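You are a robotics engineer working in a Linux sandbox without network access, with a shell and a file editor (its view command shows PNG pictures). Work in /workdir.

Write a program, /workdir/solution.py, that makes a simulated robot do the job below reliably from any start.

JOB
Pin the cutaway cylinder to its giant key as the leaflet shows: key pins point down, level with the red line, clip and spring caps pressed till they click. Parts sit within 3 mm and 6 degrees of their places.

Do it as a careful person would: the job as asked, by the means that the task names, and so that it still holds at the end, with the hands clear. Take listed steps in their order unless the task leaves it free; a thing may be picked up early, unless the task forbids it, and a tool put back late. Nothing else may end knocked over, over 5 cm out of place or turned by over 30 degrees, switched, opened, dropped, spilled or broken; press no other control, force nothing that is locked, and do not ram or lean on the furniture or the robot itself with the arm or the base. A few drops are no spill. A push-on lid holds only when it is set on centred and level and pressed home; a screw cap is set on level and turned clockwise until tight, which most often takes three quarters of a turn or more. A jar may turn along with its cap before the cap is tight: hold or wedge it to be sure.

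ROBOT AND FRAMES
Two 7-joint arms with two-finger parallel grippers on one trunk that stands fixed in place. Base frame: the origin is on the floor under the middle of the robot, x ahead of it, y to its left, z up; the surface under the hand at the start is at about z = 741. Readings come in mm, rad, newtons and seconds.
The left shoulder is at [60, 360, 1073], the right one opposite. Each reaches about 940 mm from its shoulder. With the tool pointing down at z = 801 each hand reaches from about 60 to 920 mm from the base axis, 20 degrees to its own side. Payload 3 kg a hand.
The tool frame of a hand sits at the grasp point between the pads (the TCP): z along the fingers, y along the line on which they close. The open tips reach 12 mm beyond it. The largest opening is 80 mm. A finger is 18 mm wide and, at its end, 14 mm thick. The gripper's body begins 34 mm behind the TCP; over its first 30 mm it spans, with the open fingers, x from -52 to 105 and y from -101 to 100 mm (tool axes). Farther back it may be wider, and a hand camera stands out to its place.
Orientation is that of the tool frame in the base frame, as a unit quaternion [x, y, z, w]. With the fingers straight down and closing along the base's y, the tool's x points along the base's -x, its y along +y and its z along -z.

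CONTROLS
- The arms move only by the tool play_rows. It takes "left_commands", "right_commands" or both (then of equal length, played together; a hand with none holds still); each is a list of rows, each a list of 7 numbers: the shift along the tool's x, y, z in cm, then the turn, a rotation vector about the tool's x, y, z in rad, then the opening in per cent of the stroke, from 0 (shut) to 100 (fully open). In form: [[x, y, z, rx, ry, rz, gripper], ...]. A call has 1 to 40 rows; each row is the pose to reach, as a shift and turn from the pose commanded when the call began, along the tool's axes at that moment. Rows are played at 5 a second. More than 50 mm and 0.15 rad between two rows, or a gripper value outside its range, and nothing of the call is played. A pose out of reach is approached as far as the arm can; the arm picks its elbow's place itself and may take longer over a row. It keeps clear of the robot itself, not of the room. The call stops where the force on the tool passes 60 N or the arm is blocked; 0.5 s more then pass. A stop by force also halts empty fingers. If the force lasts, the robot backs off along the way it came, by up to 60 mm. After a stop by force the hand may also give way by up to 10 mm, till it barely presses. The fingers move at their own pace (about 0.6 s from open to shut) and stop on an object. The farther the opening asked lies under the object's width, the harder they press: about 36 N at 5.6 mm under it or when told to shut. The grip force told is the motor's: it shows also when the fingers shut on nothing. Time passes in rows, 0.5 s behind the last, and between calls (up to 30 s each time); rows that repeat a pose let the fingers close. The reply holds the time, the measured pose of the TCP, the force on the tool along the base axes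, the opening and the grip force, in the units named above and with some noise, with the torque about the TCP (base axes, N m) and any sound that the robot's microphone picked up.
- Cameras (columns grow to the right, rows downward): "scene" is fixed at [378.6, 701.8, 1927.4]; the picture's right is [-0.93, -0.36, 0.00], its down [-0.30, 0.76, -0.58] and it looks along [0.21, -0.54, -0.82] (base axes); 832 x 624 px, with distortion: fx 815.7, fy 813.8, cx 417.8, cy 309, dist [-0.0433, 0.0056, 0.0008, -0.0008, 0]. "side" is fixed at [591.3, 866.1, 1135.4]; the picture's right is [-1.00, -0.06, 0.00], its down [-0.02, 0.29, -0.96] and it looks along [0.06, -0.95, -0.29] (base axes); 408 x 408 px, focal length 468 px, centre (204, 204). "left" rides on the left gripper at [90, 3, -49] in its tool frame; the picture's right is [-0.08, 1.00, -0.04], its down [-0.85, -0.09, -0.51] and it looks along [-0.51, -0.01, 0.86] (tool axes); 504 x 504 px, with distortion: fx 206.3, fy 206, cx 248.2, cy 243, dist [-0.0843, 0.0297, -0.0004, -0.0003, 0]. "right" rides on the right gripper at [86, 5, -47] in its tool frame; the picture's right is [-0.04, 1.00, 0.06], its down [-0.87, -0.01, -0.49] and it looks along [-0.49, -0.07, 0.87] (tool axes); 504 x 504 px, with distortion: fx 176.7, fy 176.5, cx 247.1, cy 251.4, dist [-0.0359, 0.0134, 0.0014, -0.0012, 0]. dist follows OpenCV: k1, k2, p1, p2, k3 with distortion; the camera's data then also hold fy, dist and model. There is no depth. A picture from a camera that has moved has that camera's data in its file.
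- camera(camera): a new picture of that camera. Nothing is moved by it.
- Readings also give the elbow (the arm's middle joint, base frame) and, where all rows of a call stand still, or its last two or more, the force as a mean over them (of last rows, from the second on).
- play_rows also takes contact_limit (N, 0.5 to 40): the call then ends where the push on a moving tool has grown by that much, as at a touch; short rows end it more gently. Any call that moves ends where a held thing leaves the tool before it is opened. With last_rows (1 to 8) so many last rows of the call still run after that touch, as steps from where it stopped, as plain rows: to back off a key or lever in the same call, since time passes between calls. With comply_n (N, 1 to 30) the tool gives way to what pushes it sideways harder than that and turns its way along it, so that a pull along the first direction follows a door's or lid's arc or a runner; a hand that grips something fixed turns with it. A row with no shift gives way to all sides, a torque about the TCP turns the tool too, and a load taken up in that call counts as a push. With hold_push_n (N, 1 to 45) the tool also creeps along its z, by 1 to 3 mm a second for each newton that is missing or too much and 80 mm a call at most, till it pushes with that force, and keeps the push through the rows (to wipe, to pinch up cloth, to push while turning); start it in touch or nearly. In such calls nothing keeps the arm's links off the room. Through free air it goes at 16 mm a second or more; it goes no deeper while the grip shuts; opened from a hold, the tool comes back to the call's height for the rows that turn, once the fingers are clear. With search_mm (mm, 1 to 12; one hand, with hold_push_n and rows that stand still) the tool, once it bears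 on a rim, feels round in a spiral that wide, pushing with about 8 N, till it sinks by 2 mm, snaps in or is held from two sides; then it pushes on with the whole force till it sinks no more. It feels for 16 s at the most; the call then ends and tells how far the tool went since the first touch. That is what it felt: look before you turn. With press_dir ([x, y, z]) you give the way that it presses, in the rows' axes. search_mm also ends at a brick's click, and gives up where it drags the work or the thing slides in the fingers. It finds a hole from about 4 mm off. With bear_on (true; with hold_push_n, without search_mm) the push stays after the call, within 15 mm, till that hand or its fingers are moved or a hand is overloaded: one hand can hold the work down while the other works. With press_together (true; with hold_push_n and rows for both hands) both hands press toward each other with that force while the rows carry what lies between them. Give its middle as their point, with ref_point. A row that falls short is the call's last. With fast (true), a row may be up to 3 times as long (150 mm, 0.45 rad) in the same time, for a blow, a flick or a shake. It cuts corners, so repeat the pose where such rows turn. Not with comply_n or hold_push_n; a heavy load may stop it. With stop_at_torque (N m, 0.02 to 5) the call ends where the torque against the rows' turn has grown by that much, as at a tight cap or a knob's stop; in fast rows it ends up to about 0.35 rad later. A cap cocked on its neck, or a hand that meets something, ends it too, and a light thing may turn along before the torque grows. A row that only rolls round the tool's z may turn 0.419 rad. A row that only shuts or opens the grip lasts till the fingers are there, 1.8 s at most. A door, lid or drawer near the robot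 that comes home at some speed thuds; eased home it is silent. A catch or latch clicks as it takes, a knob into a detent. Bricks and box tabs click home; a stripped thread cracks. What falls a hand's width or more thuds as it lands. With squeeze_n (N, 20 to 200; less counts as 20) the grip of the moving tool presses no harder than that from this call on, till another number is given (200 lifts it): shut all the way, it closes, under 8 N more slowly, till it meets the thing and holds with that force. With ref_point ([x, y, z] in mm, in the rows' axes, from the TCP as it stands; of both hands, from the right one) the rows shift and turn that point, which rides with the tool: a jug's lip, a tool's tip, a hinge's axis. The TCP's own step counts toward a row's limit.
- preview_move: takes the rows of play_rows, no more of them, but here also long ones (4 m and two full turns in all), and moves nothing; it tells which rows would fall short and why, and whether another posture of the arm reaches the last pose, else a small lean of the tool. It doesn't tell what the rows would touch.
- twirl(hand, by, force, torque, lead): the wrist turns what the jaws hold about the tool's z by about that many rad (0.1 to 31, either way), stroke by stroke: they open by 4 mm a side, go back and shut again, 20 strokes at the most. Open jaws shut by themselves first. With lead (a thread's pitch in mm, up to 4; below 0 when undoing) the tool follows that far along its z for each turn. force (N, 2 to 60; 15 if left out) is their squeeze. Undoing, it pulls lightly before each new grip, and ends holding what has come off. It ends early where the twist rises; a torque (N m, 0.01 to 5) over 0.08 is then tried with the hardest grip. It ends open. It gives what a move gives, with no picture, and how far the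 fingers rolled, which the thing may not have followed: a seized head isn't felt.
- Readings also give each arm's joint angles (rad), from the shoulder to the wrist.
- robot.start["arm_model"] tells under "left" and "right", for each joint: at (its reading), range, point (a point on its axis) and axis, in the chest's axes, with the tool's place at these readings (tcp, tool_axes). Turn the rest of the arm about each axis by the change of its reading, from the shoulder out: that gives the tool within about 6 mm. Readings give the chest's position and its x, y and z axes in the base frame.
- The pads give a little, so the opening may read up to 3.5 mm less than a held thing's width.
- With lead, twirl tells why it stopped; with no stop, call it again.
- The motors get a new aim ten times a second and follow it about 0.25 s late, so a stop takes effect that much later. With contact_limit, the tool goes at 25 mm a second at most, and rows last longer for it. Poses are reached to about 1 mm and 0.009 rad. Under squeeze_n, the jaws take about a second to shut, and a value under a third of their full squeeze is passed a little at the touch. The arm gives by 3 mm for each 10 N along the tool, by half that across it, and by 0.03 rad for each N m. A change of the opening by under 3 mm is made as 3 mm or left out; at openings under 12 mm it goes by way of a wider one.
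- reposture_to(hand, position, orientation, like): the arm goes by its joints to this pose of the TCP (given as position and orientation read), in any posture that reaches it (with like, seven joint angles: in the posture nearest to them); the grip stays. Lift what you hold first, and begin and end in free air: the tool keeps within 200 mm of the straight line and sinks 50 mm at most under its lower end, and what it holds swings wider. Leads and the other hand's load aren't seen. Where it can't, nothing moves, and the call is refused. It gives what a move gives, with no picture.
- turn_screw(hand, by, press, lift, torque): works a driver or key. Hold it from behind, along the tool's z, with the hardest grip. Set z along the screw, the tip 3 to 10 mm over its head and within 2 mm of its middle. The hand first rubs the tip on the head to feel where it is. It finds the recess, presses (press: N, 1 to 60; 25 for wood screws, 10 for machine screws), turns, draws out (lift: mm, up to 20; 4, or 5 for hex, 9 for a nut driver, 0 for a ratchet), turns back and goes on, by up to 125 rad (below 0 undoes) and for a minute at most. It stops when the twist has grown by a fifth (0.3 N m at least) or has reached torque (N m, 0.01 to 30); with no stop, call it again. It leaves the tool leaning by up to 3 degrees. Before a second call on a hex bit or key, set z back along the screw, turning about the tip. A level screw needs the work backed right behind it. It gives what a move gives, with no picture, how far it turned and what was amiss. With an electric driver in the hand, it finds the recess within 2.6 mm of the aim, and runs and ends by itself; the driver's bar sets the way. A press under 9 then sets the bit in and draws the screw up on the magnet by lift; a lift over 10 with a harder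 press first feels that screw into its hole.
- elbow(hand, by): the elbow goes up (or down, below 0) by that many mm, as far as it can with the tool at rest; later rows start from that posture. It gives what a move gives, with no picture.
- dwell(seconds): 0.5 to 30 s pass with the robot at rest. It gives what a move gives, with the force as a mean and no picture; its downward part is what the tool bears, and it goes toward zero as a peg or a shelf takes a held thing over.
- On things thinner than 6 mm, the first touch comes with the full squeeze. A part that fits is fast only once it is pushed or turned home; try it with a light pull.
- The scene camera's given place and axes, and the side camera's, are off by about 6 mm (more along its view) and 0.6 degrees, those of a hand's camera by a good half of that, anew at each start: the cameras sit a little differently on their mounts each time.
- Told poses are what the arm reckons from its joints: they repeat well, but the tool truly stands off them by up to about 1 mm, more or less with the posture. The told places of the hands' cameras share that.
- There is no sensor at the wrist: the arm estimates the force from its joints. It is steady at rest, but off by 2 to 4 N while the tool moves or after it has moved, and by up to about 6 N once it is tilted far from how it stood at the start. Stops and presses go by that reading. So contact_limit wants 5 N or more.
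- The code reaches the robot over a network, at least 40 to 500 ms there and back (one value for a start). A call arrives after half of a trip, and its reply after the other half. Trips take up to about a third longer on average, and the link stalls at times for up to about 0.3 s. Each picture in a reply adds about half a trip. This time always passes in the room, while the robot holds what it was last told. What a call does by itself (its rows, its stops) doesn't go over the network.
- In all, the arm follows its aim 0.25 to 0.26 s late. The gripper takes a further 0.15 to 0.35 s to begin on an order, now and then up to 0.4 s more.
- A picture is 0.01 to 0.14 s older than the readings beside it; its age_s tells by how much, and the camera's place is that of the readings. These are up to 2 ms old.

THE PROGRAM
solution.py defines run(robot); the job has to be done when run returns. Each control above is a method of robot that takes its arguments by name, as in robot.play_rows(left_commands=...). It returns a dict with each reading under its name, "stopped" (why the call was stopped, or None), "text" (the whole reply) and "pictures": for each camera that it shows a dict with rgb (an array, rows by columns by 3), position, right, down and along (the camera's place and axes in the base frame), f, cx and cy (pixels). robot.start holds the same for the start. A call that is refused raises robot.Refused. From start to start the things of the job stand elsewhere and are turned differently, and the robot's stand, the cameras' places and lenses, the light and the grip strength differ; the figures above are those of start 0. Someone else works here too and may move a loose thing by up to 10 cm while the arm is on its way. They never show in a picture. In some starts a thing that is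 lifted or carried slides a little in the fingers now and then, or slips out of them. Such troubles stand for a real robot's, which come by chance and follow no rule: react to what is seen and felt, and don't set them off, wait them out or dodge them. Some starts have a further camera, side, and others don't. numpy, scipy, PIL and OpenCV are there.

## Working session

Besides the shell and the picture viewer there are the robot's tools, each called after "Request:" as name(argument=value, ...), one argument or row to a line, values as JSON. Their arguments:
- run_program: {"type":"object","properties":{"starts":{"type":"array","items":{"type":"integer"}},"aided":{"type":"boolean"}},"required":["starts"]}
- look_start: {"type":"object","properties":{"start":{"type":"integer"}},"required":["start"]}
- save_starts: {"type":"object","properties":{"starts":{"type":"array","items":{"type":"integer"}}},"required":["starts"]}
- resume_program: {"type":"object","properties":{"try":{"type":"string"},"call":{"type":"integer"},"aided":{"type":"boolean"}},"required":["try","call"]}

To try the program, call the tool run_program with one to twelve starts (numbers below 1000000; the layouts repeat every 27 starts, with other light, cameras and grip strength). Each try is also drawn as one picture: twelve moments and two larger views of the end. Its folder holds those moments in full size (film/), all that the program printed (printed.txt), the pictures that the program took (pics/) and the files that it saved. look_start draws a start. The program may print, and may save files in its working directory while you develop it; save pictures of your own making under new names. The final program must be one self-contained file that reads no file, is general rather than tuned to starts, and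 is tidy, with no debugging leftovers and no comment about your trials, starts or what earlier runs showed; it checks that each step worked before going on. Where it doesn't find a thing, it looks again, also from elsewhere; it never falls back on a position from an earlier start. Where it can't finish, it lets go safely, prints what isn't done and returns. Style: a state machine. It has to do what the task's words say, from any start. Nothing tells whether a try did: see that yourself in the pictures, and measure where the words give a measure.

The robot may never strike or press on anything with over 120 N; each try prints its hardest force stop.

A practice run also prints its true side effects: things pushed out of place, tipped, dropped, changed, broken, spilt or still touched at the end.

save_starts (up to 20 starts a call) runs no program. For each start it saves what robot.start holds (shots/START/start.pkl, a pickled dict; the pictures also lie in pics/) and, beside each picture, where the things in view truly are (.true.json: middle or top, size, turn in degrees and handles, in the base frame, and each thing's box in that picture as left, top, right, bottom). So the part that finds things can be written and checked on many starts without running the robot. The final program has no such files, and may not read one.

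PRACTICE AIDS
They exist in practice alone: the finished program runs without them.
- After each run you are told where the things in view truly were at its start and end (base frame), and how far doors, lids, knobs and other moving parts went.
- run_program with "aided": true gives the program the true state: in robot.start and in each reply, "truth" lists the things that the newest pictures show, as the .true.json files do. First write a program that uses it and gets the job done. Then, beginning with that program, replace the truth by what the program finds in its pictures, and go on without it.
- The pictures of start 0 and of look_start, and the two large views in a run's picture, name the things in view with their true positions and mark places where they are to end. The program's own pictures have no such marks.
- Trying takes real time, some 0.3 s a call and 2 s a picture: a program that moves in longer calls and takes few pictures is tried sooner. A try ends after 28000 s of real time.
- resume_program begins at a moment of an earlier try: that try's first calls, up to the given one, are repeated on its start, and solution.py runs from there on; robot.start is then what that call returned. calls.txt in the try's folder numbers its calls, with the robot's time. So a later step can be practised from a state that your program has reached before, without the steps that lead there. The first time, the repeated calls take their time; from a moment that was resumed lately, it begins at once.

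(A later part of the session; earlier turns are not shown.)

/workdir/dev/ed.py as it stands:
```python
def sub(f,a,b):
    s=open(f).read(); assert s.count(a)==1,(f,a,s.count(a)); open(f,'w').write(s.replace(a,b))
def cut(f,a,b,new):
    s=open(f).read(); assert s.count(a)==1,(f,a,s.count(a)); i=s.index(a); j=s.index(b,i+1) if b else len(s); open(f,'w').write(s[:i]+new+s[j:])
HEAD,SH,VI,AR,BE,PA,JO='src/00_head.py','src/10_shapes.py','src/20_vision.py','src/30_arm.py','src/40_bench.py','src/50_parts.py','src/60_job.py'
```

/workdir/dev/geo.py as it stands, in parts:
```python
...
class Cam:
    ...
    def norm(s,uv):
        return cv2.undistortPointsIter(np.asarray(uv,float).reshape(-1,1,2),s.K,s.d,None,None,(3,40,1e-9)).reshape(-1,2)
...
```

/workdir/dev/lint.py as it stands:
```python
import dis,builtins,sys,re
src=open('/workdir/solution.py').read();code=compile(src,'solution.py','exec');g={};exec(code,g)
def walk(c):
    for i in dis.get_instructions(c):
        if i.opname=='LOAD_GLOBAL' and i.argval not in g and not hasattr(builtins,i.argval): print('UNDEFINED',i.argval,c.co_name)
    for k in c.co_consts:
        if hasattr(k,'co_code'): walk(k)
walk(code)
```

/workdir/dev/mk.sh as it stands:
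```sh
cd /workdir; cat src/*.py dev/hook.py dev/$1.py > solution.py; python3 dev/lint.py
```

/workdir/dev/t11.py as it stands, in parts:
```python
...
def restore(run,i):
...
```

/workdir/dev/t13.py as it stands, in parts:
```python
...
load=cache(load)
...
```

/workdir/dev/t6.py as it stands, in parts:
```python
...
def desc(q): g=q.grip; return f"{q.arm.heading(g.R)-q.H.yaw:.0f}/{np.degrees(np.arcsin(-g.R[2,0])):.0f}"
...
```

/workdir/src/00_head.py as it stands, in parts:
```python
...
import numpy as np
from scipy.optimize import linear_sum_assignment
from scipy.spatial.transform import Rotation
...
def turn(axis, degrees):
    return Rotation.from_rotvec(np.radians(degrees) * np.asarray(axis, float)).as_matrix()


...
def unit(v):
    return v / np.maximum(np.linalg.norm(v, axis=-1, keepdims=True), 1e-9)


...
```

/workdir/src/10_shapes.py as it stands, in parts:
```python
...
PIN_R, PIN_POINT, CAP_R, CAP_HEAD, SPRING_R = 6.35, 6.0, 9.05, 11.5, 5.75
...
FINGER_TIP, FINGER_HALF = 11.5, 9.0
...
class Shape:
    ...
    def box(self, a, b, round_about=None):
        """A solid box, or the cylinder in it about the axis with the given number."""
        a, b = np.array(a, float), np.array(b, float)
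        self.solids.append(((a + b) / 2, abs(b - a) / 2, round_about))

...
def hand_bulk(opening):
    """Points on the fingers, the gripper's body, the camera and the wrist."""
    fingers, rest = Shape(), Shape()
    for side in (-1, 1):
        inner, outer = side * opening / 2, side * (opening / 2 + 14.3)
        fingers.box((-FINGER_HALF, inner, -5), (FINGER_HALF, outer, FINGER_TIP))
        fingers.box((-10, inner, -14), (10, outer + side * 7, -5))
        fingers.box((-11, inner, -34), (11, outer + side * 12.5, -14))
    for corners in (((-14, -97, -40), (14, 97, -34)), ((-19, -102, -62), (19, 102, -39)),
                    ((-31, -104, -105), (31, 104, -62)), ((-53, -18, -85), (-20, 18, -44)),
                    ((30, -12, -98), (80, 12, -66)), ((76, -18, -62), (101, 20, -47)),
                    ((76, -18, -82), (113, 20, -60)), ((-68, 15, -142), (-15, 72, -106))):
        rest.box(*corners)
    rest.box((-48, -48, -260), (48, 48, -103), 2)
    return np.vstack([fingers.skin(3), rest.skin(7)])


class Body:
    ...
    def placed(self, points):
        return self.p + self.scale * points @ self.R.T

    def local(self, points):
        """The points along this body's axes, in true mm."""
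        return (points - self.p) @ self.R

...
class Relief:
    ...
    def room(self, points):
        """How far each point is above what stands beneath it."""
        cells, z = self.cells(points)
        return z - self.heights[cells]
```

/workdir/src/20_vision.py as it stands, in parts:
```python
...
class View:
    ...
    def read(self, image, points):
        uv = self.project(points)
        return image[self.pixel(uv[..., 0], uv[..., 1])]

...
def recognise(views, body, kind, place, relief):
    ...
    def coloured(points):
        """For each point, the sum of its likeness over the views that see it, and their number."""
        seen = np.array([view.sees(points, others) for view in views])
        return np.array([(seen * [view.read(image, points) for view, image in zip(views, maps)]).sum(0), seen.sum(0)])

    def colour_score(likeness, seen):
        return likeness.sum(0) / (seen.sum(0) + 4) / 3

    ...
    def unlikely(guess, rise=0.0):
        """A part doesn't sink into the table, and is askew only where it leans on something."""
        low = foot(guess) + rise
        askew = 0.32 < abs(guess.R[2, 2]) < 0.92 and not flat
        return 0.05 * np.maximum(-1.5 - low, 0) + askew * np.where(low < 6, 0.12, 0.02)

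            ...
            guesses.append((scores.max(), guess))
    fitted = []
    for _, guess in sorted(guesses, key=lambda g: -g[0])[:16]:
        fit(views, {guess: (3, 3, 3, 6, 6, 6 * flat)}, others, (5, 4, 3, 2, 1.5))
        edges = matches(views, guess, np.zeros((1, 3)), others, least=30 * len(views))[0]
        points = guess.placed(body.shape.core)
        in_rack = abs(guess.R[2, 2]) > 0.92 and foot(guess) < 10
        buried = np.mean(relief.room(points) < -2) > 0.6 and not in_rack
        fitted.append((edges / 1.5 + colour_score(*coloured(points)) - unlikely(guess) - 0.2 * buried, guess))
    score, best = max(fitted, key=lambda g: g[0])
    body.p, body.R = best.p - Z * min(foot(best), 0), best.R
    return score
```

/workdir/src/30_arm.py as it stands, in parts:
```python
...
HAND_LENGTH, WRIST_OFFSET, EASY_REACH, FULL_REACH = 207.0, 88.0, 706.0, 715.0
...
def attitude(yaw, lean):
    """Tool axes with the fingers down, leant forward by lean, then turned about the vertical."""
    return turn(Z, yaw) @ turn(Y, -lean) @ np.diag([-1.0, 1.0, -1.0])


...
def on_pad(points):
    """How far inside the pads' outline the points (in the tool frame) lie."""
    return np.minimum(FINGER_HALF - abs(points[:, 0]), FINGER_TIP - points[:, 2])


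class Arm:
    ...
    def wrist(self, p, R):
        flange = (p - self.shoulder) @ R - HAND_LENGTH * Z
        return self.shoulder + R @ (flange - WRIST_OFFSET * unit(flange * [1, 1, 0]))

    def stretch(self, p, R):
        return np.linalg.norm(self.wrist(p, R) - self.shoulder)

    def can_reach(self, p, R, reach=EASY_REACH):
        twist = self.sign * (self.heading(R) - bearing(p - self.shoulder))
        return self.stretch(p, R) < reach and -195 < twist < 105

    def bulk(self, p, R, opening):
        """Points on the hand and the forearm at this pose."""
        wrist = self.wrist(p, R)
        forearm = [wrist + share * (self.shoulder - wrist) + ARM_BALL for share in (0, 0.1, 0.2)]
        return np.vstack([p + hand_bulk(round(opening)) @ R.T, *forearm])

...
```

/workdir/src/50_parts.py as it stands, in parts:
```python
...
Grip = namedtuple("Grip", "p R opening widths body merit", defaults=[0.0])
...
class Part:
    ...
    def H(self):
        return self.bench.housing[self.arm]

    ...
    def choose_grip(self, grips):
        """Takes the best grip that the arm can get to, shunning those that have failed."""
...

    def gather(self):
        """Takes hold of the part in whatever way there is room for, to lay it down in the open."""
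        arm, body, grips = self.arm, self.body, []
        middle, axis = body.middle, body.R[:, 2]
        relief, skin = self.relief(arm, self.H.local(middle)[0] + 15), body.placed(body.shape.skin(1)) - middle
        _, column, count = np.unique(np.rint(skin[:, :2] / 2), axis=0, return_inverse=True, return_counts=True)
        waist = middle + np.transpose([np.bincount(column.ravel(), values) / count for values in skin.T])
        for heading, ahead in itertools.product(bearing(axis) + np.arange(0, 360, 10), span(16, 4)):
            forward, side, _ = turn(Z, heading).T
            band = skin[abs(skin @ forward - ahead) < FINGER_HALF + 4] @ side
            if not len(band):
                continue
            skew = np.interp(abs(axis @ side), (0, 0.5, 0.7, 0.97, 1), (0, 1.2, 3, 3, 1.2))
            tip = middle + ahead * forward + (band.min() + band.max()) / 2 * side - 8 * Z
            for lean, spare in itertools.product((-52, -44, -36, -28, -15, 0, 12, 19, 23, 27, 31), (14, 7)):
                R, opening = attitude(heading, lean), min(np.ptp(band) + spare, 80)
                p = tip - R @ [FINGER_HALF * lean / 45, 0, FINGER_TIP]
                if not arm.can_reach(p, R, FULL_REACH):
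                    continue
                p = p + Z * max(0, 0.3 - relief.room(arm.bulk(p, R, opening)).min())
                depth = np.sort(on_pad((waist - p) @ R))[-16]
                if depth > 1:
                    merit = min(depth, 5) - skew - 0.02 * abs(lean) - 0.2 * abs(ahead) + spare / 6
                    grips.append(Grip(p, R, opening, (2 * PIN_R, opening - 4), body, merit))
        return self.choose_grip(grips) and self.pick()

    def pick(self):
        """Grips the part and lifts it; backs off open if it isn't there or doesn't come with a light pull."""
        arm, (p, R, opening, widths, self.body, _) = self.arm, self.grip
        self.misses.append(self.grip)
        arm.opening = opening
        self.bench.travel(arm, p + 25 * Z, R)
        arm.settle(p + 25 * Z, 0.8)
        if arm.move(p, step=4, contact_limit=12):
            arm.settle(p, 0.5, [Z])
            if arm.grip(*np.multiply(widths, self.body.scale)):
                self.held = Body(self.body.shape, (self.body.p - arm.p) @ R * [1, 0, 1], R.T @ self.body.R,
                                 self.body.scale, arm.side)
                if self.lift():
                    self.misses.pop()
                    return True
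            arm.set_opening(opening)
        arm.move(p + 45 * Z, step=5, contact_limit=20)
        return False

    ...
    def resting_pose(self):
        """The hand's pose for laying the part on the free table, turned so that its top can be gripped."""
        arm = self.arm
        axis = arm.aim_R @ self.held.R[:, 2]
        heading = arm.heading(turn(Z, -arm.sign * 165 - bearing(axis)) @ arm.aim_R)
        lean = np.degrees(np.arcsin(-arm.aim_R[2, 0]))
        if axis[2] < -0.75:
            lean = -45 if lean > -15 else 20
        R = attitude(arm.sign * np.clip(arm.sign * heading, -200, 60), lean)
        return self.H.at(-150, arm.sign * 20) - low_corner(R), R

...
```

```bash
cd /workdir && cat > /tmp/e.py <<'EOF'
exec(open('dev/ed.py').read())
sub(HEAD,'from scipy.optimize import linear_sum_assignment','from scipy.optimize import differential_evolution, linear_sum_assignment')
sub(SH,'''    """Points on the fingers, the gripper's body, the camera and the wrist."""''','''    """Points on the fingers and the gap that they sweep, the gripper's body, the camera and the wrist."""''')
sub(SH,"fingers.box((-FINGER_HALF, inner, -5), (FINGER_HALF, outer, FINGER_TIP))","fingers.box((-FINGER_HALF, 0, -5), (FINGER_HALF, outer, FINGER_TIP))")
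cut(PA,'    def gather(self):','    def pick(self):','''    def gather(self):
        """Takes hold of the part in whatever way there is room for, to lay it down in the open."""
        arm, body = self.arm, self.body
        middle, axis = body.middle, body.R[:, 2]
        relief, skin = self.relief(arm, self.H.local(middle)[0] + 15), body.placed(body.shape.skin(1)) - middle
        _, column, count = np.unique(np.rint(skin[:, :2] / 2), axis=0, return_inverse=True, return_counts=True)
        waist = middle + np.transpose([np.bincount(column.ravel(), values) / count for values in skin.T])

        def grip(heading, ahead, aside, lean, spare):
            forward, side, _ = turn(Z, heading).T
            distance = abs(skin @ forward - ahead)
            band = skin[distance < distance.min() + FINGER_HALF + 4] @ side
            tip = middle + ahead * forward + ((band.min() + band.max()) / 2 + aside) * side - 8 * Z
            R, opening = attitude(heading, lean), np.ptp(band) + spare + 2 * abs(aside)
            p = tip - R @ [FINGER_HALF * lean / 45, 0, FINGER_TIP]
            p = p + Z * max(0, 0.3 - relief.room(arm.bulk(p, R, min(opening, 80))).min())
            depth = np.sort(on_pad((waist - p) @ R))[-16]
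            skew = np.interp(abs(axis @ side), (0, 0.5, 0.7, 0.97, 1), (0, 1.2, 3, 3, 1.2))
            merit = min(depth, 5) - skew - 0.02 * abs(lean) - 0.2 * abs(ahead) - 0.08 * abs(aside) + spare / 6
            if depth < 1 or opening > 80 or not arm.can_reach(p, R, FULL_REACH):
                merit = min(depth, 1) - max(arm.stretch(p, R) - FULL_REACH, opening - 80, 0) - 100
            return Grip(p, R, opening, (PIN_R, np.ptp(band) + 4), body, merit)

        grips = []
        for heading in range(0, 360, 60):
            bounds = (heading, heading + 60), (-18, 18), (-28, 28), (-55, 33), (6, 14)
            grips.append(grip(*differential_evolution(lambda x: -grip(*x).merit, bounds, maxiter=25, popsize=8,
                                                      polish=False, seed=0).x))
        return self.choose_grip([g for g in grips if g.merit > -50]) and self.pick()

''')
sub(PA,"        axis = arm.aim_R @ self.held.R[:, 2]\n","        axis = arm.aim_R @ unit(self.held.R[:, 2] * [1, abs(self.held.R[1, 2]) > 0.8, 1])\n")
EOF
python3 /tmp/e.py; sh dev/mk.sh d1
cat > dev/t17.py <<'EOF'
exec(open("/workdir/dev/t11.py").read().rsplit("if __"+"name",1)[0])
C=[('025_start17',45),('025_start17',204),('025_start20',45),('025_start18',209),('022_start9',62),('022_start8',93),('025_start18',82),('025_start16',262)]
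for run,shot in C[int(sys.argv[1])::2]:
    b,q,S=restore(run,shot); t=time.time(); ok=q.gather()
    print(run,shot,q.kind,q.H.local(q.body.middle),ok,round(time.time()-t,1), *( (desc(q),round(q.grip.opening),round(q.grip.merit,1)) if ok else ()))
EOF
(python3 dev/t17.py 0 & python3 dev/t17.py 1; wait)
```

```text
025_start17 45 purple [  24.81 -128.53    6.59] True 3.0 -43/-24 64 2.4
025_start20 45 green [  54.33 -124.13    5.72] True 2.8 110/1 64 2.9
022_start9 62 blue [ 83.13 -86.73   5.86] False 2.6
025_start18 82 green [ 55.28 -26.4    6.62] False 1.7
025_start17 204 driver [  17.72 -126.33    6.29] True 2.7 -38/-6 78 0.2
025_start18 209 driver [ 167.84 -149.64    7.08] False 2.5
022_start8 93 driver [128.17 182.86   6.31] False 2.1
025_start16 262 driver [ 206.34 -240.27    5.5 ] True 2.8 173/-51 52 0.7
```

```bash
cd /workdir && sed -i 's/polish=False, seed=0).x))/tol=0, polish=False, seed=0).x))/' src/50_parts.py && sh dev/mk.sh d1 && (python3 dev/t17.py 0 & python3 dev/t17.py 1; wait); sed -i "s/for name,leaf,a,ro in (.*/for name,leaf,a,ro in (('aside',0,28,.01),):/" dev/t16.py; (python3 dev/t16.py 0 > /tmp/a & python3 dev/t16.py 1 >/tmp/b; wait); cat /tmp/a /tmp/b
```

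```text
025_start17 45 purple [  24.81 -128.53    6.59] True 2.9 -43/-24 64 2.4
025_start20 45 green [  54.33 -124.13    5.72] True 2.9 110/1 64 2.9
022_start9 62 blue [ 83.13 -86.73   5.86] False 2.8
025_start18 82 green [ 55.28 -26.4    6.62] False 2.9
025_start17 204 driver [  17.72 -126.33    6.29] True 2.9 -38/-6 78 0.2
025_start18 209 driver [ 167.84 -149.64    7.08] True 3.0 167/-50 64 -2.6
022_start8 93 driver [128.17 182.86   6.31] False 2.9
025_start16 262 driver [ 206.34 -240.27    5.5 ] True 2.9 173/-51 52 0.7
025_start17 purple right [  24.81 -128.53    6.59] [-0.28  0.96 -0.06]
    aside depth 6.5 pen 0 [-44.   9.  -1. -24.  -0.] skew 0.56 [ -9. -52.  11.] [ -11. -200.   -2.]
025_start20 green right [  54.33 -124.13    5.72] [-0.25  0.97  0.03]
    aside depth 5.7 pen 0 [-26.  -5.   0. -28.   0.] skew 0.76 [ 9. 54. 12.] [ 54. -92.  -2.]
022_start9 blue right [ 83.13 -86.73   5.86] [-0.35 -0.93 -0.02]
    aside depth -6.9 pen 0 [ -4.  -5.  13. -24.  -0.] skew 0.97 [ 31.  35. -62.] [ 35. -72.  63.]
025_start18 green right [ 55.28 -26.4    6.62] [ 0.06 -1.   -0.03]
    aside depth -53.7 pen 0 [-14.   8.  13. -27.  -0.] skew 0.96 [ 49.  -6. -66.] [ -5. -46.  64.]
025_start17 driver right [  17.72 -126.33    6.29] [-0.03  1.    0.03]
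    aside depth 4.5 pen 0 [-43.   9.  -7. -26.  -0.] skew 0.76 [ -9. -54.  12.] [ -20. -199.   -3.]
025_start18 driver right [ 167.84 -149.64    7.08] [ 0.77 -0.62 -0.17]
    aside depth 1.3 pen 0 [165.  12. -50.  18.  -0.] skew 0.42 [-27.  18. -44.] [  96. -167.   22.]
022_start8 driver left [128.17 182.86   6.31] [ 0.03  1.   -0.05]
    aside depth -20.4 pen 0 [  2.  13.  33. -22.  -0.] skew 1.00 [-9.  9. 11.] [154. 169.   7.]
025_start16 driver right [ 206.34 -240.27    5.5 ] [ 1.   -0.09  0.01]
    aside depth 2.5 pen 0 [172.  10. -51.  23.  -0.] skew 0.04 [ -9. -46.  11.] [ 199. -216.   -2.]
```

View /workdir/start0/pics/000_scene.png

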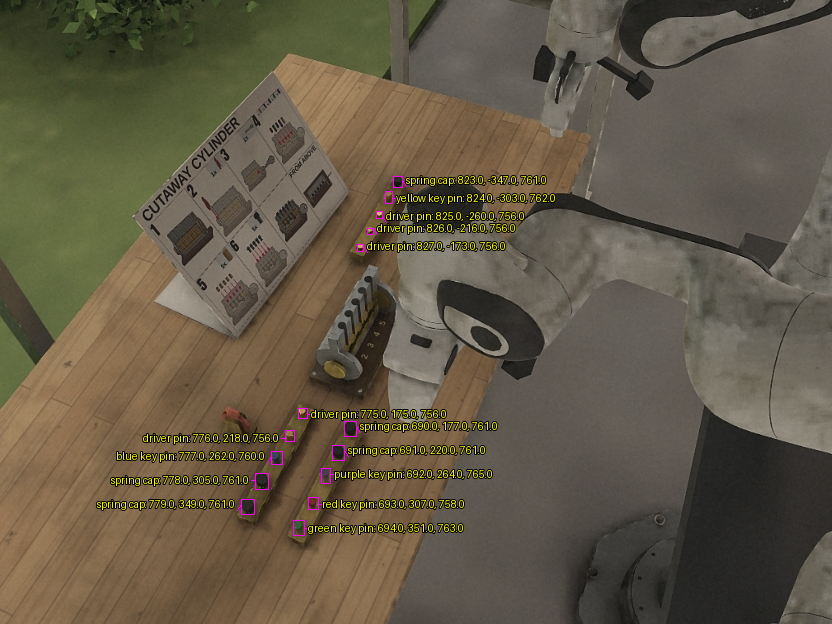

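```bash
cd /workdir && cat dev/t13.py; ls runs | tail -12; grep -l "spring cap" runs/025*/log.txt; W=500 python3 dev/rec.py runs/025* | grep -i "cap" | head -30
```

```text
exec(open('/workdir/dev/t11.py').read().split("if __name__=='__main__':\n    b,q")[0])
def inspects(run):
    out=[]; shots=[]
    for l in open(f'/workdir/runs/{run}/log.txt'):
        if l.startswith('  shot'): shots.append(int(l.split()[1]))
        n=[float(x) for x in re.findall(r'-?\d+\.?\d*',l)]
        if l.startswith('inspect'): out.append([run,shots[-1],n,None])
        if l.startswith('true'): out[-1][3]=n
    return out
load=cache(load)
def work(a):
    run,i,n,T=a; b,q,S=restore(run,i); arm=b.arms[S[i]['cam']]; H=q.H
    views=[mkview(p) for p in S[i-2:i+1] if p['tag'].startswith('inspect')]
    if len(views)<3: return None
    rel=q.relief(arm,400); s=recognise(views,q.body,q.kind,H.p+H.R@n[:3],rel); m=H.local(q.body.middle)
    ims=[overlay(v,[q.body],rel.bodies,size=(125,125),pad=14) for v in views]
    return run[4:].replace('start',''),i,q.kind[:3],n[4],s,m,q.body.R[2,2],np.linalg.norm(m-n[5:8]),T,ims
if __name__=='__main__':
    import multiprocessing as mp
    cv2.setNumThreads(0)
    A=[a for r in sys.argv[1:] for a in inspects(r.split('/')[-1])]; B=[]
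    for a in A:
        if not any(a[0]==c[0] and np.linalg.norm(np.subtract(a[2][5:8],c[2][5:8]))<3 for c in B): B.append(a)
    B=[a for k,a in enumerate(B) if (a[2][4]<.66 or k%3==0) and (a[1]<118 or '111' not in a[0])]
    R=[r for r in mp.Pool(2).map(work,B,chunksize=8) if r]; pickle.dump(R,open('/tmp/t13.pkl','wb'))
    R.sort(key=lambda r:r[4])
    mont([r[-1][1] for r in R],'v/m.png',11,1,[f'{r[0]}.{r[1]} {r[2]} {r[3]:.2f}>{r[4]:.2f}' for r in R])
024_start112
024_start113
024_start114
024_start115
024_start116
024_start117
024_start118
024_start119
025_start16
025_start17
025_start18
025_start20
runs/025_start16/log.txt
runs/025_start17/log.txt
runs/025_start18/log.txt
runs/025_start20/log.txt
```

```bash
cd /workdir && cat > /tmp/e.py <<'EOF'
exec(open('dev/ed.py').read())
sub(VI,'''        fitted.append((edges / 1.5 + colour_score(*coloured(points)) - unlikely(guess) - 0.2 * buried, guess))
''','''        around = guess.middle + [(45 if flat else 26) * turn(Z, a) @ X for a in range(0, 360, 20)]
        contrast = colour_score(*coloured(points)) - max(colour_score(*coloured(around)) - 0.06, 0)
        fitted.append((edges / 1.5 + contrast - unlikely(guess) - 0.2 * buried, guess))
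''')
EOF
python3 /tmp/e.py; sh dev/mk.sh d1; time python3 dev/t13.py runs/025* runs/022*; python3 - <<'EOF'
import pickle,numpy as np
R=pickle.load(open('/tmp/t13.pkl','rb'))
for ok in (1,0):
    print('TRUE' if ok else 'FALSE',' '.join(f'{r[2]}:{r[3]:.2f}>{r[4]:.2f}' for r in sorted(R,key=lambda r:r[4]) if bool(r[8] and np.linalg.norm(r[5]-r[8][:3])<14)==ok and (ok or max(r[3],r[4])>.36)))
EOF
```

```text
Still running in the background as job /tmp/bash_jobs.1000/caaf965b21db (pid 7314).
```

```bash
cd /workdir; cat /tmp/bash_jobs.1000/caaf965b21db/stdout /tmp/bash_jobs.1000/caaf965b21db/stderr; ls /tmp/bash_jobs.1000/caaf965b21db; ps aux --sort=-%cpu | head -5; free -m
```

```text
pid
stderr
stdout
waiter
USER       PID %CPU %MEM    VSZ   RSS TTY      STAT START   TIME COMMAND
root         1  0.3  0.3  65536 13612 ?        S<Ll Jan04   1:48 /process_api --firecracker-init --addr 0.0.0.0:2024 --max-ws-buffer-size 32768 --block-local-connections --log-vsock-port 5002 --control-vsock-port 5001 --listen-vsock-port 2024 --tcp-readiness-only --auth-required
               total        used        free      shared  buff/cache   available
Mem:            3983        3776         143          13         294         207
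Swap:              0           0           0
```

```bash
cd /workdir; cat /tmp/bash_jobs.1000/caaf965b21db/stdout /tmp/bash_jobs.1000/caaf965b21db/stderr
```

```text
TRUE dri:0.29>0.27 dri:0.31>0.30 dri:0.35>0.34 dri:0.40>0.34 dri:0.33>0.34 dri:0.35>0.34 dri:0.38>0.34 dri:0.34>0.36 dri:0.38>0.37 dri:0.33>0.37 red:0.00>0.39 dri:0.40>0.40 dri:0.42>0.42 dri:0.43>0.42 blu:0.46>0.46 dri:0.47>0.47 blu:0.48>0.48 dri:0.49>0.49 gre:0.50>0.50 gre:0.50>0.50 gre:0.50>0.50 gre:0.52>0.52 dri:0.52>0.52 blu:0.54>0.54 dri:0.54>0.54 dri:0.54>0.54 dri:0.57>0.55 red:0.45>0.55 cap:0.56>0.55 dri:0.56>0.56 dri:0.57>0.57 dri:0.61>0.59 cap:0.60>0.60 cap:0.60>0.60 cap:0.61>0.60 blu:0.60>0.61 cap:0.60>0.61 red:0.61>0.61 dri:0.61>0.61 cap:0.61>0.61 cap:0.62>0.62 yel:0.63>0.63 cap:0.63>0.63 cap:0.64>0.64 dri:0.64>0.64 red:0.64>0.64 red:0.64>0.64 cap:0.64>0.64 cap:0.64>0.64 cap:0.65>0.65 yel:0.64>0.65 red:0.65>0.65 dri:0.65>0.65 dri:0.65>0.65 pur:0.65>0.66 cap:0.68>0.68 blu:0.69>0.69 blu:0.70>0.70 pur:0.73>0.73 yel:0.74>0.74 gre:0.74>0.75 dri:0.75>0.75 pur:0.76>0.76 dri:0.76>0.76 blu:0.76>0.76 gre:0.77>0.77 yel:0.78>0.78 cap:0.81>0.81
FALSE cap:0.41>0.34 dri:0.43>0.36 dri:0.37>0.36 dri:0.37>0.37 cap:0.52>0.37 dri:0.41>0.37 cap:0.39>0.38 cap:0.46>0.38 dri:0.38>0.38 dri:0.29>0.38 cap:0.45>0.39 cap:0.46>0.39 cap:0.49>0.39 cap:0.39>0.39 dri:0.41>0.39 cap:0.43>0.39 pur:0.33>0.40 cap:0.33>0.40 cap:0.40>0.40 cap:0.47>0.40 dri:0.35>0.41 dri:0.41>0.41 cap:0.51>0.41 dri:0.45>0.41 cap:0.49>0.42 dri:0.34>0.42 cap:0.43>0.42 dri:0.40>0.42 cap:0.47>0.42 cap:0.53>0.42 dri:0.42>0.42 cli:0.41>0.43 cap:0.49>0.43 cap:0.55>0.44 cap:0.50>0.44 cap:0.51>0.44 cap:0.42>0.44 cap:0.58>0.45 dri:0.45>0.45 dri:0.50>0.45 cap:0.54>0.46 cap:0.51>0.46 pur:0.41>0.46 cap:0.61>0.47 cap:0.50>0.47 cap:0.51>0.48 dri:0.47>0.49 dri:0.48>0.50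 cap:0.52>0.51 dri:0.50>0.51 cap:0.60>0.55 cap:0.64>0.64 cap:0.65>0.65

real	25m39.267s
user	49m13.210s
sys	1m14.234s
```

Request:
run_program(
  starts=[17,20,21,22],
  aided=true,
)

```text
start 17: the program ran to its end; ended at 2560 s after 1032 calls; force stops 0; side effects: none; picture: runs/026_start17/film.png
truly, at the start (base frame, mm): giant key middle [674.0, -301.0, 769.0], turned -94.0 degrees; red key pin middle [821.0, 297.0, 751.0], turned -94.0 degrees; driver pin middle [835.0, -359.0, 749.0], turned -94.0 degrees; green key pin middle [733.0, 258.0, 757.0], turned -94.0 degrees; driver pin middle [818.0, 252.0, 749.0], turned -94.0 degrees; blue key pin middle [809.0, 119.0, 753.0], turned -94.0 degrees; driver pin middle [844.0, -226.0, 749.0], turned -94.0 degrees; purple key pin middle [832.0, -404.0, 759.0], turned -94.0 degrees; driver pin middle [727.0, 170.0, 749.0], turned -94.0 degrees; yellow key pin middle [724.0, 125.0, 755.0], turned -94.0 degrees; driver pin middle [838.0, -315.0, 749.0], turned -94.0 degrees; spring cap middle [737.0, 303.0, 755.0], turned -94.0 degrees; spring cap middle [841.0, -271.0, 755.0], turned -94.0 degrees; spring cap middle [815.0, 208.0, 755.0], turned -94.0 degrees; spring cap middle [812.0, 164.0, 755.0], turned -94.0 degrees; spring cap middle [730.0, 214.0, 755.0], turned -94.0 degrees
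truly, at the end (base frame, mm): giant key middle [770.0, -71.0, 783.0], turned -94.0 degrees; red key pin middle [775.0, 13.0, 807.0], turned 132.0 degrees; green key pin middle [774.0, -12.0, 801.0], turned -111.0 degrees; driver pin middle [774.0, -12.0, 832.0], turned 168.0 degrees; blue key pin middle [984.0, 18.0, 740.0], turned 160.0 degrees; driver pin middle [844.0, -226.0, 749.0], turned -94.0 degrees; purple key pin middle [771.0, -63.0, 799.0], turned 48.0 degrees; driver pin middle [776.0, 13.0, 832.0], turned -149.0 degrees; yellow key pin middle [768.0, -88.0, 803.0], turned -17.0 degrees; driver pin middle [770.0, -63.0, 832.0], turned -35.0 degrees; spring cap middle [774.0, -13.0, 862.0], turned -153.0 degrees; spring cap middle [841.0, -271.0, 755.0], turned -94.0 degrees; spring cap middle [771.0, -63.0, 862.0], turned -152.0 degrees; spring cap middle [812.0, 164.0, 755.0], turned -94.0 degrees; spring cap middle [776.0, 13.0, 862.0], turned -151.0 degrees; retaining clip middle [778.0, 45.0, 801.0], turned -94.0 degrees

start 20: the program ran to its end; ended at 3171 s after 1287 calls; force stops 0; side effects: cy cap5 was dropped, not set down; picture: runs/026_start20/film.png
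truly, at the start (base frame, mm): giant key middle [692.0, -241.0, 768.0], turned -90.0 degrees; red key pin middle [717.0, 363.0, 750.0], turned -90.0 degrees; driver pin middle [802.0, 363.0, 748.0], turned -90.0 degrees; green key pin middle [858.0, -202.0, 756.0], turned -90.0 degrees; driver pin middle [802.0, 319.0, 748.0], turned -90.0 degrees; blue key pin middle [716.0, 189.0, 752.0], turned -90.0 degrees; driver pin middle [802.0, 275.0, 748.0], turned -90.0 degrees; purple key pin middle [716.0, 232.0, 758.0], turned -90.0 degrees; driver pin middle [801.0, 232.0, 748.0], turned -90.0 degrees; yellow key pin middle [801.0, 188.0, 754.0], turned -90.0 degrees; driver pin middle [717.0, 320.0, 748.0], turned -90.0 degrees; spring cap middle [858.0, -158.0, 754.0], turned -90.0 degrees; spring cap middle [857.0, -289.0, 754.0], turned -90.0 degrees; spring cap middle [857.0, -245.0, 754.0], turned -90.0 degrees; spring cap middle [717.0, 276.0, 754.0], turned -90.0 degrees; spring cap middle [857.0, -332.0, 754.0], turned -90.0 degrees
truly, at the end (base frame, mm): giant key middle [775.0, -6.0, 782.0], turned -91.0 degrees; red key pin middle [775.0, 77.0, 805.0], turned -107.0 degrees; driver pin middle [773.0, -22.0, 830.0], turned -150.0 degrees; green key pin middle [775.0, 52.0, 799.0], turned 74.0 degrees; driver pin middle [774.0, 3.0, 830.0], turned 120.0 degrees; blue key pin middle [774.0, 27.0, 803.0], turned -35.0 degrees; driver pin middle [775.0, 27.0, 830.0], turned -156.0 degrees; purple key pin middle [774.0, 3.0, 798.0], turned 36.0 degrees; driver pin middle [775.0, 52.0, 830.0], turned -94.0 degrees; yellow key pin middle [773.0, -22.0, 801.0], turned 169.0 degrees; driver pin middle [775.0, 77.0, 830.0], turned -109.0 degrees; spring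 cap middle [775.0, 52.0, 859.0], turned 3.0 degrees; spring cap middle [774.0, 3.0, 859.0], turned -30.0 degrees; spring cap middle [775.0, 28.0, 859.0], turned -6.0 degrees; spring cap middle [775.0, 77.0, 859.0], turned -64.0 degrees; spring cap middle [799.0, -89.0, 741.0], turned 1.0 degrees

start 21: the program ran to its end; ended at 4166 s after 1419 calls; force stops 0; side effects: none; picture: runs/026_start21/film.png
truly, at the start (base frame, mm): giant key middle [673.0, -261.0, 780.0], turned -89.0 degrees; red key pin middle [687.0, 302.0, 762.0], turned -89.0 degrees; driver pin middle [771.0, 348.0, 760.0], turned -89.0 degrees; green key pin middle [688.0, 212.0, 767.0], turned -89.0 degrees; driver pin middle [772.0, 303.0, 760.0], turned -89.0 degrees; blue key pin middle [686.0, 347.0, 764.0], turned -89.0 degrees; driver pin middle [772.0, 258.0, 760.0], turned -89.0 degrees; purple key pin middle [838.0, -306.0, 769.0], turned -89.0 degrees; driver pin middle [773.0, 213.0, 760.0], turned -89.0 degrees; yellow key pin middle [688.0, 167.0, 766.0], turned -89.0 degrees; driver pin middle [773.0, 168.0, 760.0], turned -89.0 degrees; spring cap middle [837.0, -172.0, 765.0], turned -89.0 degrees; spring cap middle [837.0, -217.0, 765.0], turned -89.0 degrees; spring cap middle [838.0, -261.0, 765.0], turned -89.0 degrees; spring cap middle [687.0, 257.0, 765.0], turned -89.0 degrees; spring cap middle [839.0, -351.0, 765.0], turned -89.0 degrees
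truly, at the end (base frame, mm): giant key middle [750.0, -24.0, 794.0], turned -89.0 degrees; red key pin middle [749.0, 60.0, 818.0], turned 105.0 degrees; driver pin middle [1281.0, 177.0, 81.0], turned 162.0 degrees; green key pin middle [750.0, 35.0, 812.0], turned 144.0 degrees; driver pin middle [591.0, 13.0, 751.0], turned 107.0 degrees; blue key pin middle [749.0, 10.0, 816.0], turned -170.0 degrees; driver pin middle [750.0, 10.0, 843.0], turned -60.0 degrees; purple key pin middle [750.0, -16.0, 810.0], turned -69.0 degrees; driver pin middle [750.0, 35.0, 843.0], turned 72.0 degrees; yellow key pin middle [750.0, -41.0, 814.0], turned -145.0 degrees; driver pin middle [749.0, 60.0, 843.0], turned 172.0 degrees; spring cap middle [750.0, 35.0, 873.0], turned -30.0 degrees; spring cap middle [750.0, 10.0, 873.0], turned -28.0 degrees; spring cap middle [838.0, -262.0, 765.0], turned -100.0 degrees; spring cap middle [612.0, -15.0, 753.0], turned -19.0 degrees; spring cap middle [839.0, -351.0, 765.0], turned -89.0 degrees

start 22: the program ran to its end; ended at 2837 s after 1140 calls; force stops 0; side effects: none; picture: runs/026_start22/film.png
truly, at the start (base frame, mm): giant key middle [664.0, -305.0, 776.0], turned -93.0 degrees; red key pin middle [792.0, 118.0, 758.0], turned -93.0 degrees; driver pin middle [802.0, 293.0, 756.0], turned -93.0 degrees; green key pin middle [826.0, -360.0, 764.0], turned -93.0 degrees; driver pin middle [800.0, 249.0, 756.0], turned -93.0 degrees; blue key pin middle [833.0, -229.0, 760.0], turned -93.0 degrees; driver pin middle [797.0, 206.0, 756.0], turned -93.0 degrees; purple key pin middle [710.0, 167.0, 766.0], turned -93.0 degrees; driver pin middle [715.0, 254.0, 756.0], turned -93.0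 degrees; yellow key pin middle [795.0, 162.0, 762.0], turned -93.0 degrees; driver pin middle [708.0, 123.0, 756.0], turned -93.0 degrees; spring cap middle [717.0, 298.0, 762.0], turned -93.0 degrees; spring cap middle [831.0, -273.0, 762.0], turned -93.0 degrees; spring cap middle [828.0, -317.0, 762.0], turned -93.0 degrees; spring cap middle [712.0, 210.0, 762.0], turned -93.0 degrees; spring cap middle [824.0, -404.0, 762.0], turned -93.0 degrees
truly, at the end (base frame, mm): giant key middle [757.0, -74.0, 789.0], turned -93.0 degrees; red key pin middle [761.0, 9.0, 813.0], turned 158.0 degrees; driver pin middle [756.0, -89.0, 838.0], turned -146.0 degrees; green key pin middle [760.0, -16.0, 807.0], turned -41.0 degrees; driver pin middle [757.0, -65.0, 838.0], turned 137.0 degrees; blue key pin middle [759.0, -40.0, 811.0], turned 159.0 degrees; driver pin middle [771.0, 118.0, 747.0], turned 178.0 degrees; purple key pin middle [757.0, -65.0, 805.0], turned -153.0 degrees; driver pin middle [759.0, -15.0, 838.0], turned -125.0 degrees; yellow key pin middle [755.0, -90.0, 809.0], turned -88.0 degrees; driver pin middle [761.0, 8.0, 838.0], turned 138.0 degrees; spring cap middle [760.0, -16.0, 867.0], turned 37.0 degrees; spring cap middle [831.0, -273.0, 762.0], turned -93.0 degrees; spring cap middle [757.0, -65.0, 867.0], turned -129.0 degrees; spring cap middle [761.0, 9.0, 867.0], turned -102.0 degrees; spring cap middle [756.0, -90.0, 867.0], turned -35.0 degrees
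```

```bash
cd /workdir; for r in runs/026*; do echo $r $(grep -c "DROP at" $r/log.txt) $(grep -c GIVEUP $r/log.txt); done; cat dev/rec.py; W=900 python3 dev/rec.py runs/026*
```

```text
runs/026_start17 8 2
runs/026_start20 11 1
runs/026_start21 8 3
runs/026_start22 8 1
import sys,re
# compact story of each recovery
for d in sys.argv[1:]:
    print('##',d)
    for blk in open(d+'/log.txt').read().split('=====')[1:]:
        L=blk.split('\n')
        if not any(l.startswith(('FAILED','SLIPPED','BLOCKED','REFUSED','ODD')) for l in L): continue
        o=[]
        for l in L[1:]:
            n=[float(x) for x in re.findall(r'-?\d+\.?\d*',l)]; w=l.split()
            if l.startswith('inspect'): last=n[5:8]; o.append(f'i({n[5]:.0f},{n[6]:.0f},{n[7]:.0f} z{n[10]:.1f}){n[4]:.2f}')
            elif l.startswith('true'):
                e=max(abs(a-b) for a,b in zip(n[:3],last)); o[-1]+='' if e<9 else f'!{e:.0f}'
            elif l.startswith('grip'): o.append(f'g{n[4]:.0f}/{n[5]:.0f}')
            elif l.startswith('STATE') and w[1] in('seek','lay_down'): o.append(f'{w[1].upper()}@{w[-1]}')
            elif l.startswith(('FAILED','BLOCKED','REFUSED','SLIPPED')) and w[1]!='review': o.append(w[0][0]+':'+w[1])
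            elif l.startswith('gauge'): o.append(f'G{n[0]:.2f}/{n[1]:.2f}')
            elif l.startswith('entry'): o.append('e')
            elif l.startswith('ODD'): o.append('ODD'+('-reach' if 'reach' in l else '-left' if 'left the tool' in l else '-thud' if 'thud' in l else ''))
            elif 'GIVEUP' in l: o.append('GIVEUP')
        h=L[0].split(); print('*',h[0],h[-6][0] if len(h)>6 else '',' '.join(o)[:int(__import__('os').environ.get('W',420))])
## runs/026_start17
* purple r g0/3 S:align SEEK@36 i(103,-355,18 z-0.0)0.19!222 i(17,-132,6 z-0.0)0.68 F:plan g-37/-6 F:gather SEEK@45 i(3,-144,6 z0.0)0.70 F:plan g140/4 LAY_DOWN@48 SEEK@48 i(-174,-16,6 z-0.0)0.72 g171/-49 G0.84/0.84 e
* yellow l g-0/19 S:align SEEK@55 i(-66,184,38 z-0.5)0.21!125 i(-89,58,6 z-0.0)0.78 g-191/-50 G0.76/0.82 e
* green l g-0/9 S:align SEEK@68 i(-40,288,6 z-0.0)0.30!161 i(-15,127,6 z-0.0)0.73 F:plan g-89/24 LAY_DOWN@77 SEEK@77 i(-159,24,25 z-1.0)0.37!19 i(-155,20,7 z-0.0)0.71 g-161/-51 G0.91/0.95 e
* blue l g35/11 S:align SEEK@90 i(43,159,7 z-0.1)0.23!163 i(25,158,20 z1.0)0.00!182 i(-39,301,8 z-0.2)0.23!246 i(25,158,20 z1.0)0.00!182 i(-82,-308,24 z1.0)0.19!377 i(-76,-274,6 z-0.1)0.28!343 i(-77,-310,20 z1.0)0.17!380 F:seek GIVEUP
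* red l g-0/5 S:align SEEK@112 i(24,339,20 z-0.9)0.14!98 i(82,241,7 z-0.0)0.73 F:plan g-44/22 LAY_DOWN@121 SEEK@121 i(-152,24,6 z-0.0)0.73 g-214/-50 G0.57/0.61 e
* driver r g0/3 S:align F:check SEEK@130 i(83,-317,23 z0.7)0.37!45 i(11,-85,29 z1.0)0.68 F:plan F:gather SEEK@139 i(11,-84,29 z1.0)0.67 F:plan F:gather SEEK@142 i(12,-85,25 z1.0)0.68 F:plan F:gather SEEK@145 i(10,-85,27 z1.0)0.63 i(11,-85,26 z1.0)0.67 F:plan F:gather GIVEUP
* driver l g-35/5 S:align F:check SEEK@161 i(-66,202,16 z0.1)0.23!88 i(-111,113,6 z-0.0)0.67 F:plan g-44/1 LAY_DOWN@170 SEEK@170 i(-162,19,6 z-0.0)0.68 g-161/-51 G0.68/0.71 e
* driver l g-35/9 S:align SEEK@177 i(20,295,13 z-0.1)0.20!186 i(17,109,11 z1.0)0.67 F:plan g-85/28 LAY_DOWN@186 SEEK@186 i(-142,24,11 z1.0)0.78 g-0/9 G0.73/0.71 e
## runs/026_start20
* green r g-0/15 S:align SEEK@36 i(88,-229,25 z0.7)0.22!105 i(57,-124,6 z-0.0)0.68 F:plan g108/7 LAY_DOWN@45 SEEK@45 i(-168,-14,6 z-0.0)0.70 g165/-50 G0.84/0.85 e
* blue l g-0/3 S:align SEEK@52 i(-64,161,19 z0.7)0.21!145 i(-14,17,25 z-0.3)0.61 F:plan g-180/-54 LAY_DOWN@61 SEEK@61 i(-150,20,6 z-0.0)0.73 g-208/-50 G0.87/0.91 e
* purple l g-0/5 S:align SEEK@68 i(-70,204,28 z0.7)0.70 g-1/48 ODD-reach ODD B:pick SEEK@71 i(-69,204,28 z0.7)0.69 g-180/-42 G0.72/0.76 e
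* red l g-0/3 S:align SEEK@78 i(-63,336,26 z-0.9)0.12!155 i(-23,181,6 z-0.0)0.68 F:plan g-32/-2 LAY_DOWN@87 SEEK@87 i(-133,25,6 z-0.0)0.72 g-165/-50 G0.84/0.79 e
* driver l g-0/3 S:align SEEK@102 i(23,205,17 z0.5)0.26!42 i(-18,107,12 z1.0)0.64 g-90/33 G0.81/0.60 e
* driver l g-0/5 S:align SEEK@119 i(11,264,31 z0.5)0.20!25 i(-13,240,6 z0.1)0.63 F:plan g20/1 LAY_DOWN@128 SEEK@128 i(-146,25,6 z-0.0)0.66 g-211/-50 G0.76/0.92 e
* driver l g-0/9 S:align SEEK@135 i(26,335,15 z1.0)0.69 g-0/9 G0.83/0.69 e
* spring r g-0/3 S:align SEEK@142 i(91,-359,20 z-0.3)0.32!43 i(-11,-88,26 z-0.5)0.52!36 F:plan F:gather SEEK@151 i(-9,-88,25 z-0.7)0.52!36 i(-8,-89,28 z-0.6)0.47!34 i(18,-114,10 z-0.2)0.54!9 F:plan g132/18 F:gather SEEK@163 ODD-reach i(21,-101,9 z-0.1)0.51!15 i(-11,-86,24 z-0.4)0.46!37 i(21,-102,13 z-0.0)0.50!15 i(28,-101,16 z0.2)0.50!15 i(28,-103,8 z-0.1)0.52!13 F:plan F:gather SEEK@181 i(28,-102,9 z0.1)0.49!15 i(-13,-88,26 z-0.7)0.48!38 i(32,-101,12 z-0.1)0.50!16 i(25,-100,11 z0.1)0.50!17 i(25,-102,15 z-0.0)0.54!14 F:plan F:gather GIVEUP
* spring r g-0/11 S:align SEEK@204 i(91,-272,20 z-0.2)0.39!67 i(34,-227,9 z0.1)0.68!10 F:plan g-2/-0 LAY_DOWN@213 SEEK@213 i(-141,-22,9 z0.1)0.66!10 g166/-48 G0.74/0.78 e
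* spring r g-0/15 S:align SEEK@220 i(114,-207,11 z-0.1)0.59!9 i(116,-208,9 z0.1)0.66!10 F:plan g3/20 LAY_DOWN@226 SEEK@226 ODD-reach i(-183,-32,9 z0.1)0.61!11 i(-183,-32,9 z0.1)0.66!10 g200/-50 ODD-reach ODD B:pick SEEK@232 i(-183,-32,9 z0.1)0.64!10 g200/-50 G0.75/0.78 e
* spring l g-0/3 S:align SEEK@239 i(-59,247,22 z-0.0)0.62!11 g-90/-47 G0.69/0.64 e
## runs/026_start21
* purple r g0/3 S:align SEEK@36 i(87,-316,22 z-1.0)0.17!115 i(-29,-286,7 z0.0)0.77 F:plan g-13/-0 LAY_DOWN@45 SEEK@45 i(-145,-23,6 z0.0)0.74 g165/-50 ODD-left S:align SEEK@48 i(-167,-8,6 z-0.0)0.78 i(-167,-8,7 z0.0)0.77 F:plan g151/-0 LAY_DOWN@54 SEEK@54 i(-164,-21,6 z-0.0)0.75 g165/-49 G0.82/0.79 e
* green l g-0/3 S:align SEEK@65 i(-39,178,40 z-0.5)0.29!32 i(-13,166,6 z-0.0)0.73 F:plan g-30/4 LAY_DOWN@74 SEEK@74 i(-152,16,25 z0.0)0.15!69 i(-161,85,7 z0.0)0.73 g-166/-51 G0.72/0.81 e
* red l g-13/3 S:align SEEK@87 i(-59,291,22 z-0.9)0.16!62 i(-18,228,7 z-0.0)0.63 F:plan g-32/-6 LAY_DOWN@96 SEEK@96 i(-156,20,7 z0.0)0.66 g-166/-49 G0.91/0.91 e
* driver l g-0/3 S:align F:check SEEK@113 i(24,199,22 z0.8)0.23!49 i(-0,55,140 z0.4)0.61 F:plan g-83/0 LAY_DOWN@122 SEEK@122 i(-143,21,6 z0.0)0.65 g-167/-50 G0.73/0.87 e
* driver l g-0/3 S:align SEEK@129 i(25,244,23 z0.7)0.22!48 i(148,356,6 z0.0)0.65 F:plan g-9/20 LAY_DOWN@138 SEEK@138 i(-154,19,6 z0.0)0.66 g-167/-49 G0.83/0.75 e
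* driver l g-0/3 S:align SEEK@145 i(-0,271,25 z0.6)0.25!21 i(-21,259,6 z-0.0)0.68 F:plan g-24/-3 LAY_DOWN@154 ODD-left S:lay_down SEEK@154 i(0,278,17 z-0.0)0.22!60 i(-151,22,6 z-0.0)0.64 g-167/-50 G0.56/0.57 e e e e e e F:check SEEK@167 i(2,-29,140 z0.5)0.63 F:plan g-219/-0 LAY_DOWN@170 SEEK@170 i(-162,19,6 z0.0)0.65 g-167/-49 ODD-left S:align GIVEUP
* driver l g-0/5 S:align SEEK@174 i(22,341,17 z0.3)0.23!291 i(-74,36,6 z-0.1)0.65 F:plan g9/-0 LAY_DOWN@183 SEEK@183 i(-157,15,6 z0.0)0.54 F:plan g-54/12 LAY_DOWN@186 SEEK@186 i(-162,14,9 z0.3)0.30 i(-61,204,21 z0.9)0.30!154 i(-163,15,10 z0.4)0.26 i(27,249,12 z1.0)0.30!199 i(28,294,19 z0.8)0.21!244 i(-11,-62,91 z0.8)0.34!62 i(-14,-59,89 z0.0)0.43!59 i(-87,-219,7 z-0.1)0.18!235 i(-90,-227,10 z0.0)0.16!244 i(-90,-299,15 z0.0)0.14!299 F:seek GIVEUP
* spring l g-0/3 S:align SEEK@231 i(-54,251,18 z0.0)0.35!140 i(35,112,9 z0.2)0.49!11 F:plan g-92/25 LAY_DOWN@240 SEEK@240 i(-165,19,8 z-1.0)0.28!98 i(-63,-28,9 z-0.3)0.55!10 i(-63,-29,13 z-0.3)0.52!11 F:plan g-0/24 F:gather SEEK@252 ODD i(-56,-56,12 z-0.3)0.42!34 i(-62,-33,15 z-0.1)0.43!12 i(-73,-22,6 z-1.0)0.64!12 F:plan g6/3 LAY_DOWN@264 ODD ODD ODD ODD SEEK@264 ODD-reach ODD ODD ODD ODD ODD ODD ODD i(-190,50,58 z0.1)0.21!117 ODD ODD ODD ODD ODD ODD ODD ODD ODD ODD ODD ODD ODD i(-77,67,9 z0.1)0.58!10 F:plan g-35/9 ODD ODD ODD ODD ODD LAY_DOWN@273 ODD-left S:lay_down GIVEUP ODD ODD
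## runs/026_start22
* blue r g0/3 S:align SEEK@40 i(78,-189,26 z-0.3)0.73 F:plan g31/-1 LAY_DOWN@43 SEEK@43 i(-148,-21,6 z-0.0)0.76 F:plan g168/-0 LAY_DOWN@46 SEEK@46 i(-160,-18,6 z-0.0)0.71 g168/-50 G0.96/0.94 e
* yellow l g-0/15 S:align SEEK@61 i(27,204,21 z0.6)0.21!194 i(6,9,138 z-0.0)0.78 F:plan g-94/4 LAY_DOWN@70 SEEK@70 i(-157,18,7 z0.0)0.77 g-162/-51 G0.83/0.83 e
* driver l g-0/3 S:align SEEK@77 i(-62,162,21 z0.6)0.36!51 i(-113,154,7 z0.1)0.56 g-196/-50 G0.76/0.81 e
* driver l g-0/7 S:align SEEK@94 i(23,249,18 z0.6)0.39!42 i(3,159,6 z0.0)0.59 F:plan F:gather SEEK@103 i(3,159,6 z-0.0)0.57 i(4,159,6 z-0.0)0.61 F:plan F:gather SEEK@112 i(3,159,6 z0.0)0.60 i(3,159,6 z0.0)0.61 F:plan F:gather SEEK@121 i(3,159,6 z0.0)0.60 i(3,159,6 z0.0)0.61 F:plan F:gather GIVEUP
* driver l g-0/11 S:align SEEK@131 i(23,293,17 z0.6)0.38!42 i(3,158,17 z1.0)0.35!11 i(1,160,11 z0.0)0.41 i(23,292,18 z0.6)0.42!44 i(23,293,18 z0.5)0.34!42 i(-61,205,20 z0.9)0.34!65 i(-63,207,23 z0.6)0.35!66 i(27,215,19 z0.0)0.51 g87/-49 G0.83/0.70 e
* spring r g0/3 S:align SEEK@170 i(68,-259,31 z0.3)0.62 i(68,-259,31 z0.4)0.67 F:plan g-0/-2 LAY_DOWN@176 SEEK@176 i(-155,-14,9 z0.1)0.63 g140/-50 G0.77/0.85 e
* spring l g-0/3 S:align SEEK@183 i(-56,250,17 z-0.3)0.37!85 i(-36,116,9 z0.1)0.55!12 F:plan g75/-15 LAY_DOWN@192 SEEK@192 i(-157,17,12 z0.2)0.65!10 g-169/-50 G0.57/0.60 e e e e e e e
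* spring l g-0/5 S:align SEEK@199 i(-58,332,24 z0.2)0.35!217 i(-87,114,6 z-1.0)0.70!12 F:plan g-2/-0 LAY_DOWN@208 ODD ODD ODD ODD SEEK@208 ODD-reach ODD ODD ODD ODD ODD ODD ODD i(-174,42,76 z-0.0)0.32!67 ODD ODD ODD ODD ODD ODD ODD ODD ODD ODD ODD ODD ODD i(-142,26,12 z0.3)0.64!11 g-169/-50 ODD ODD ODD ODD ODD ODD ODD ODD G0.55/0.67 ODD ODD e ODD ODD ODD ODD ODD ODD ODD ODD ODD ODD ODD ODD ODD ODD ODD
```

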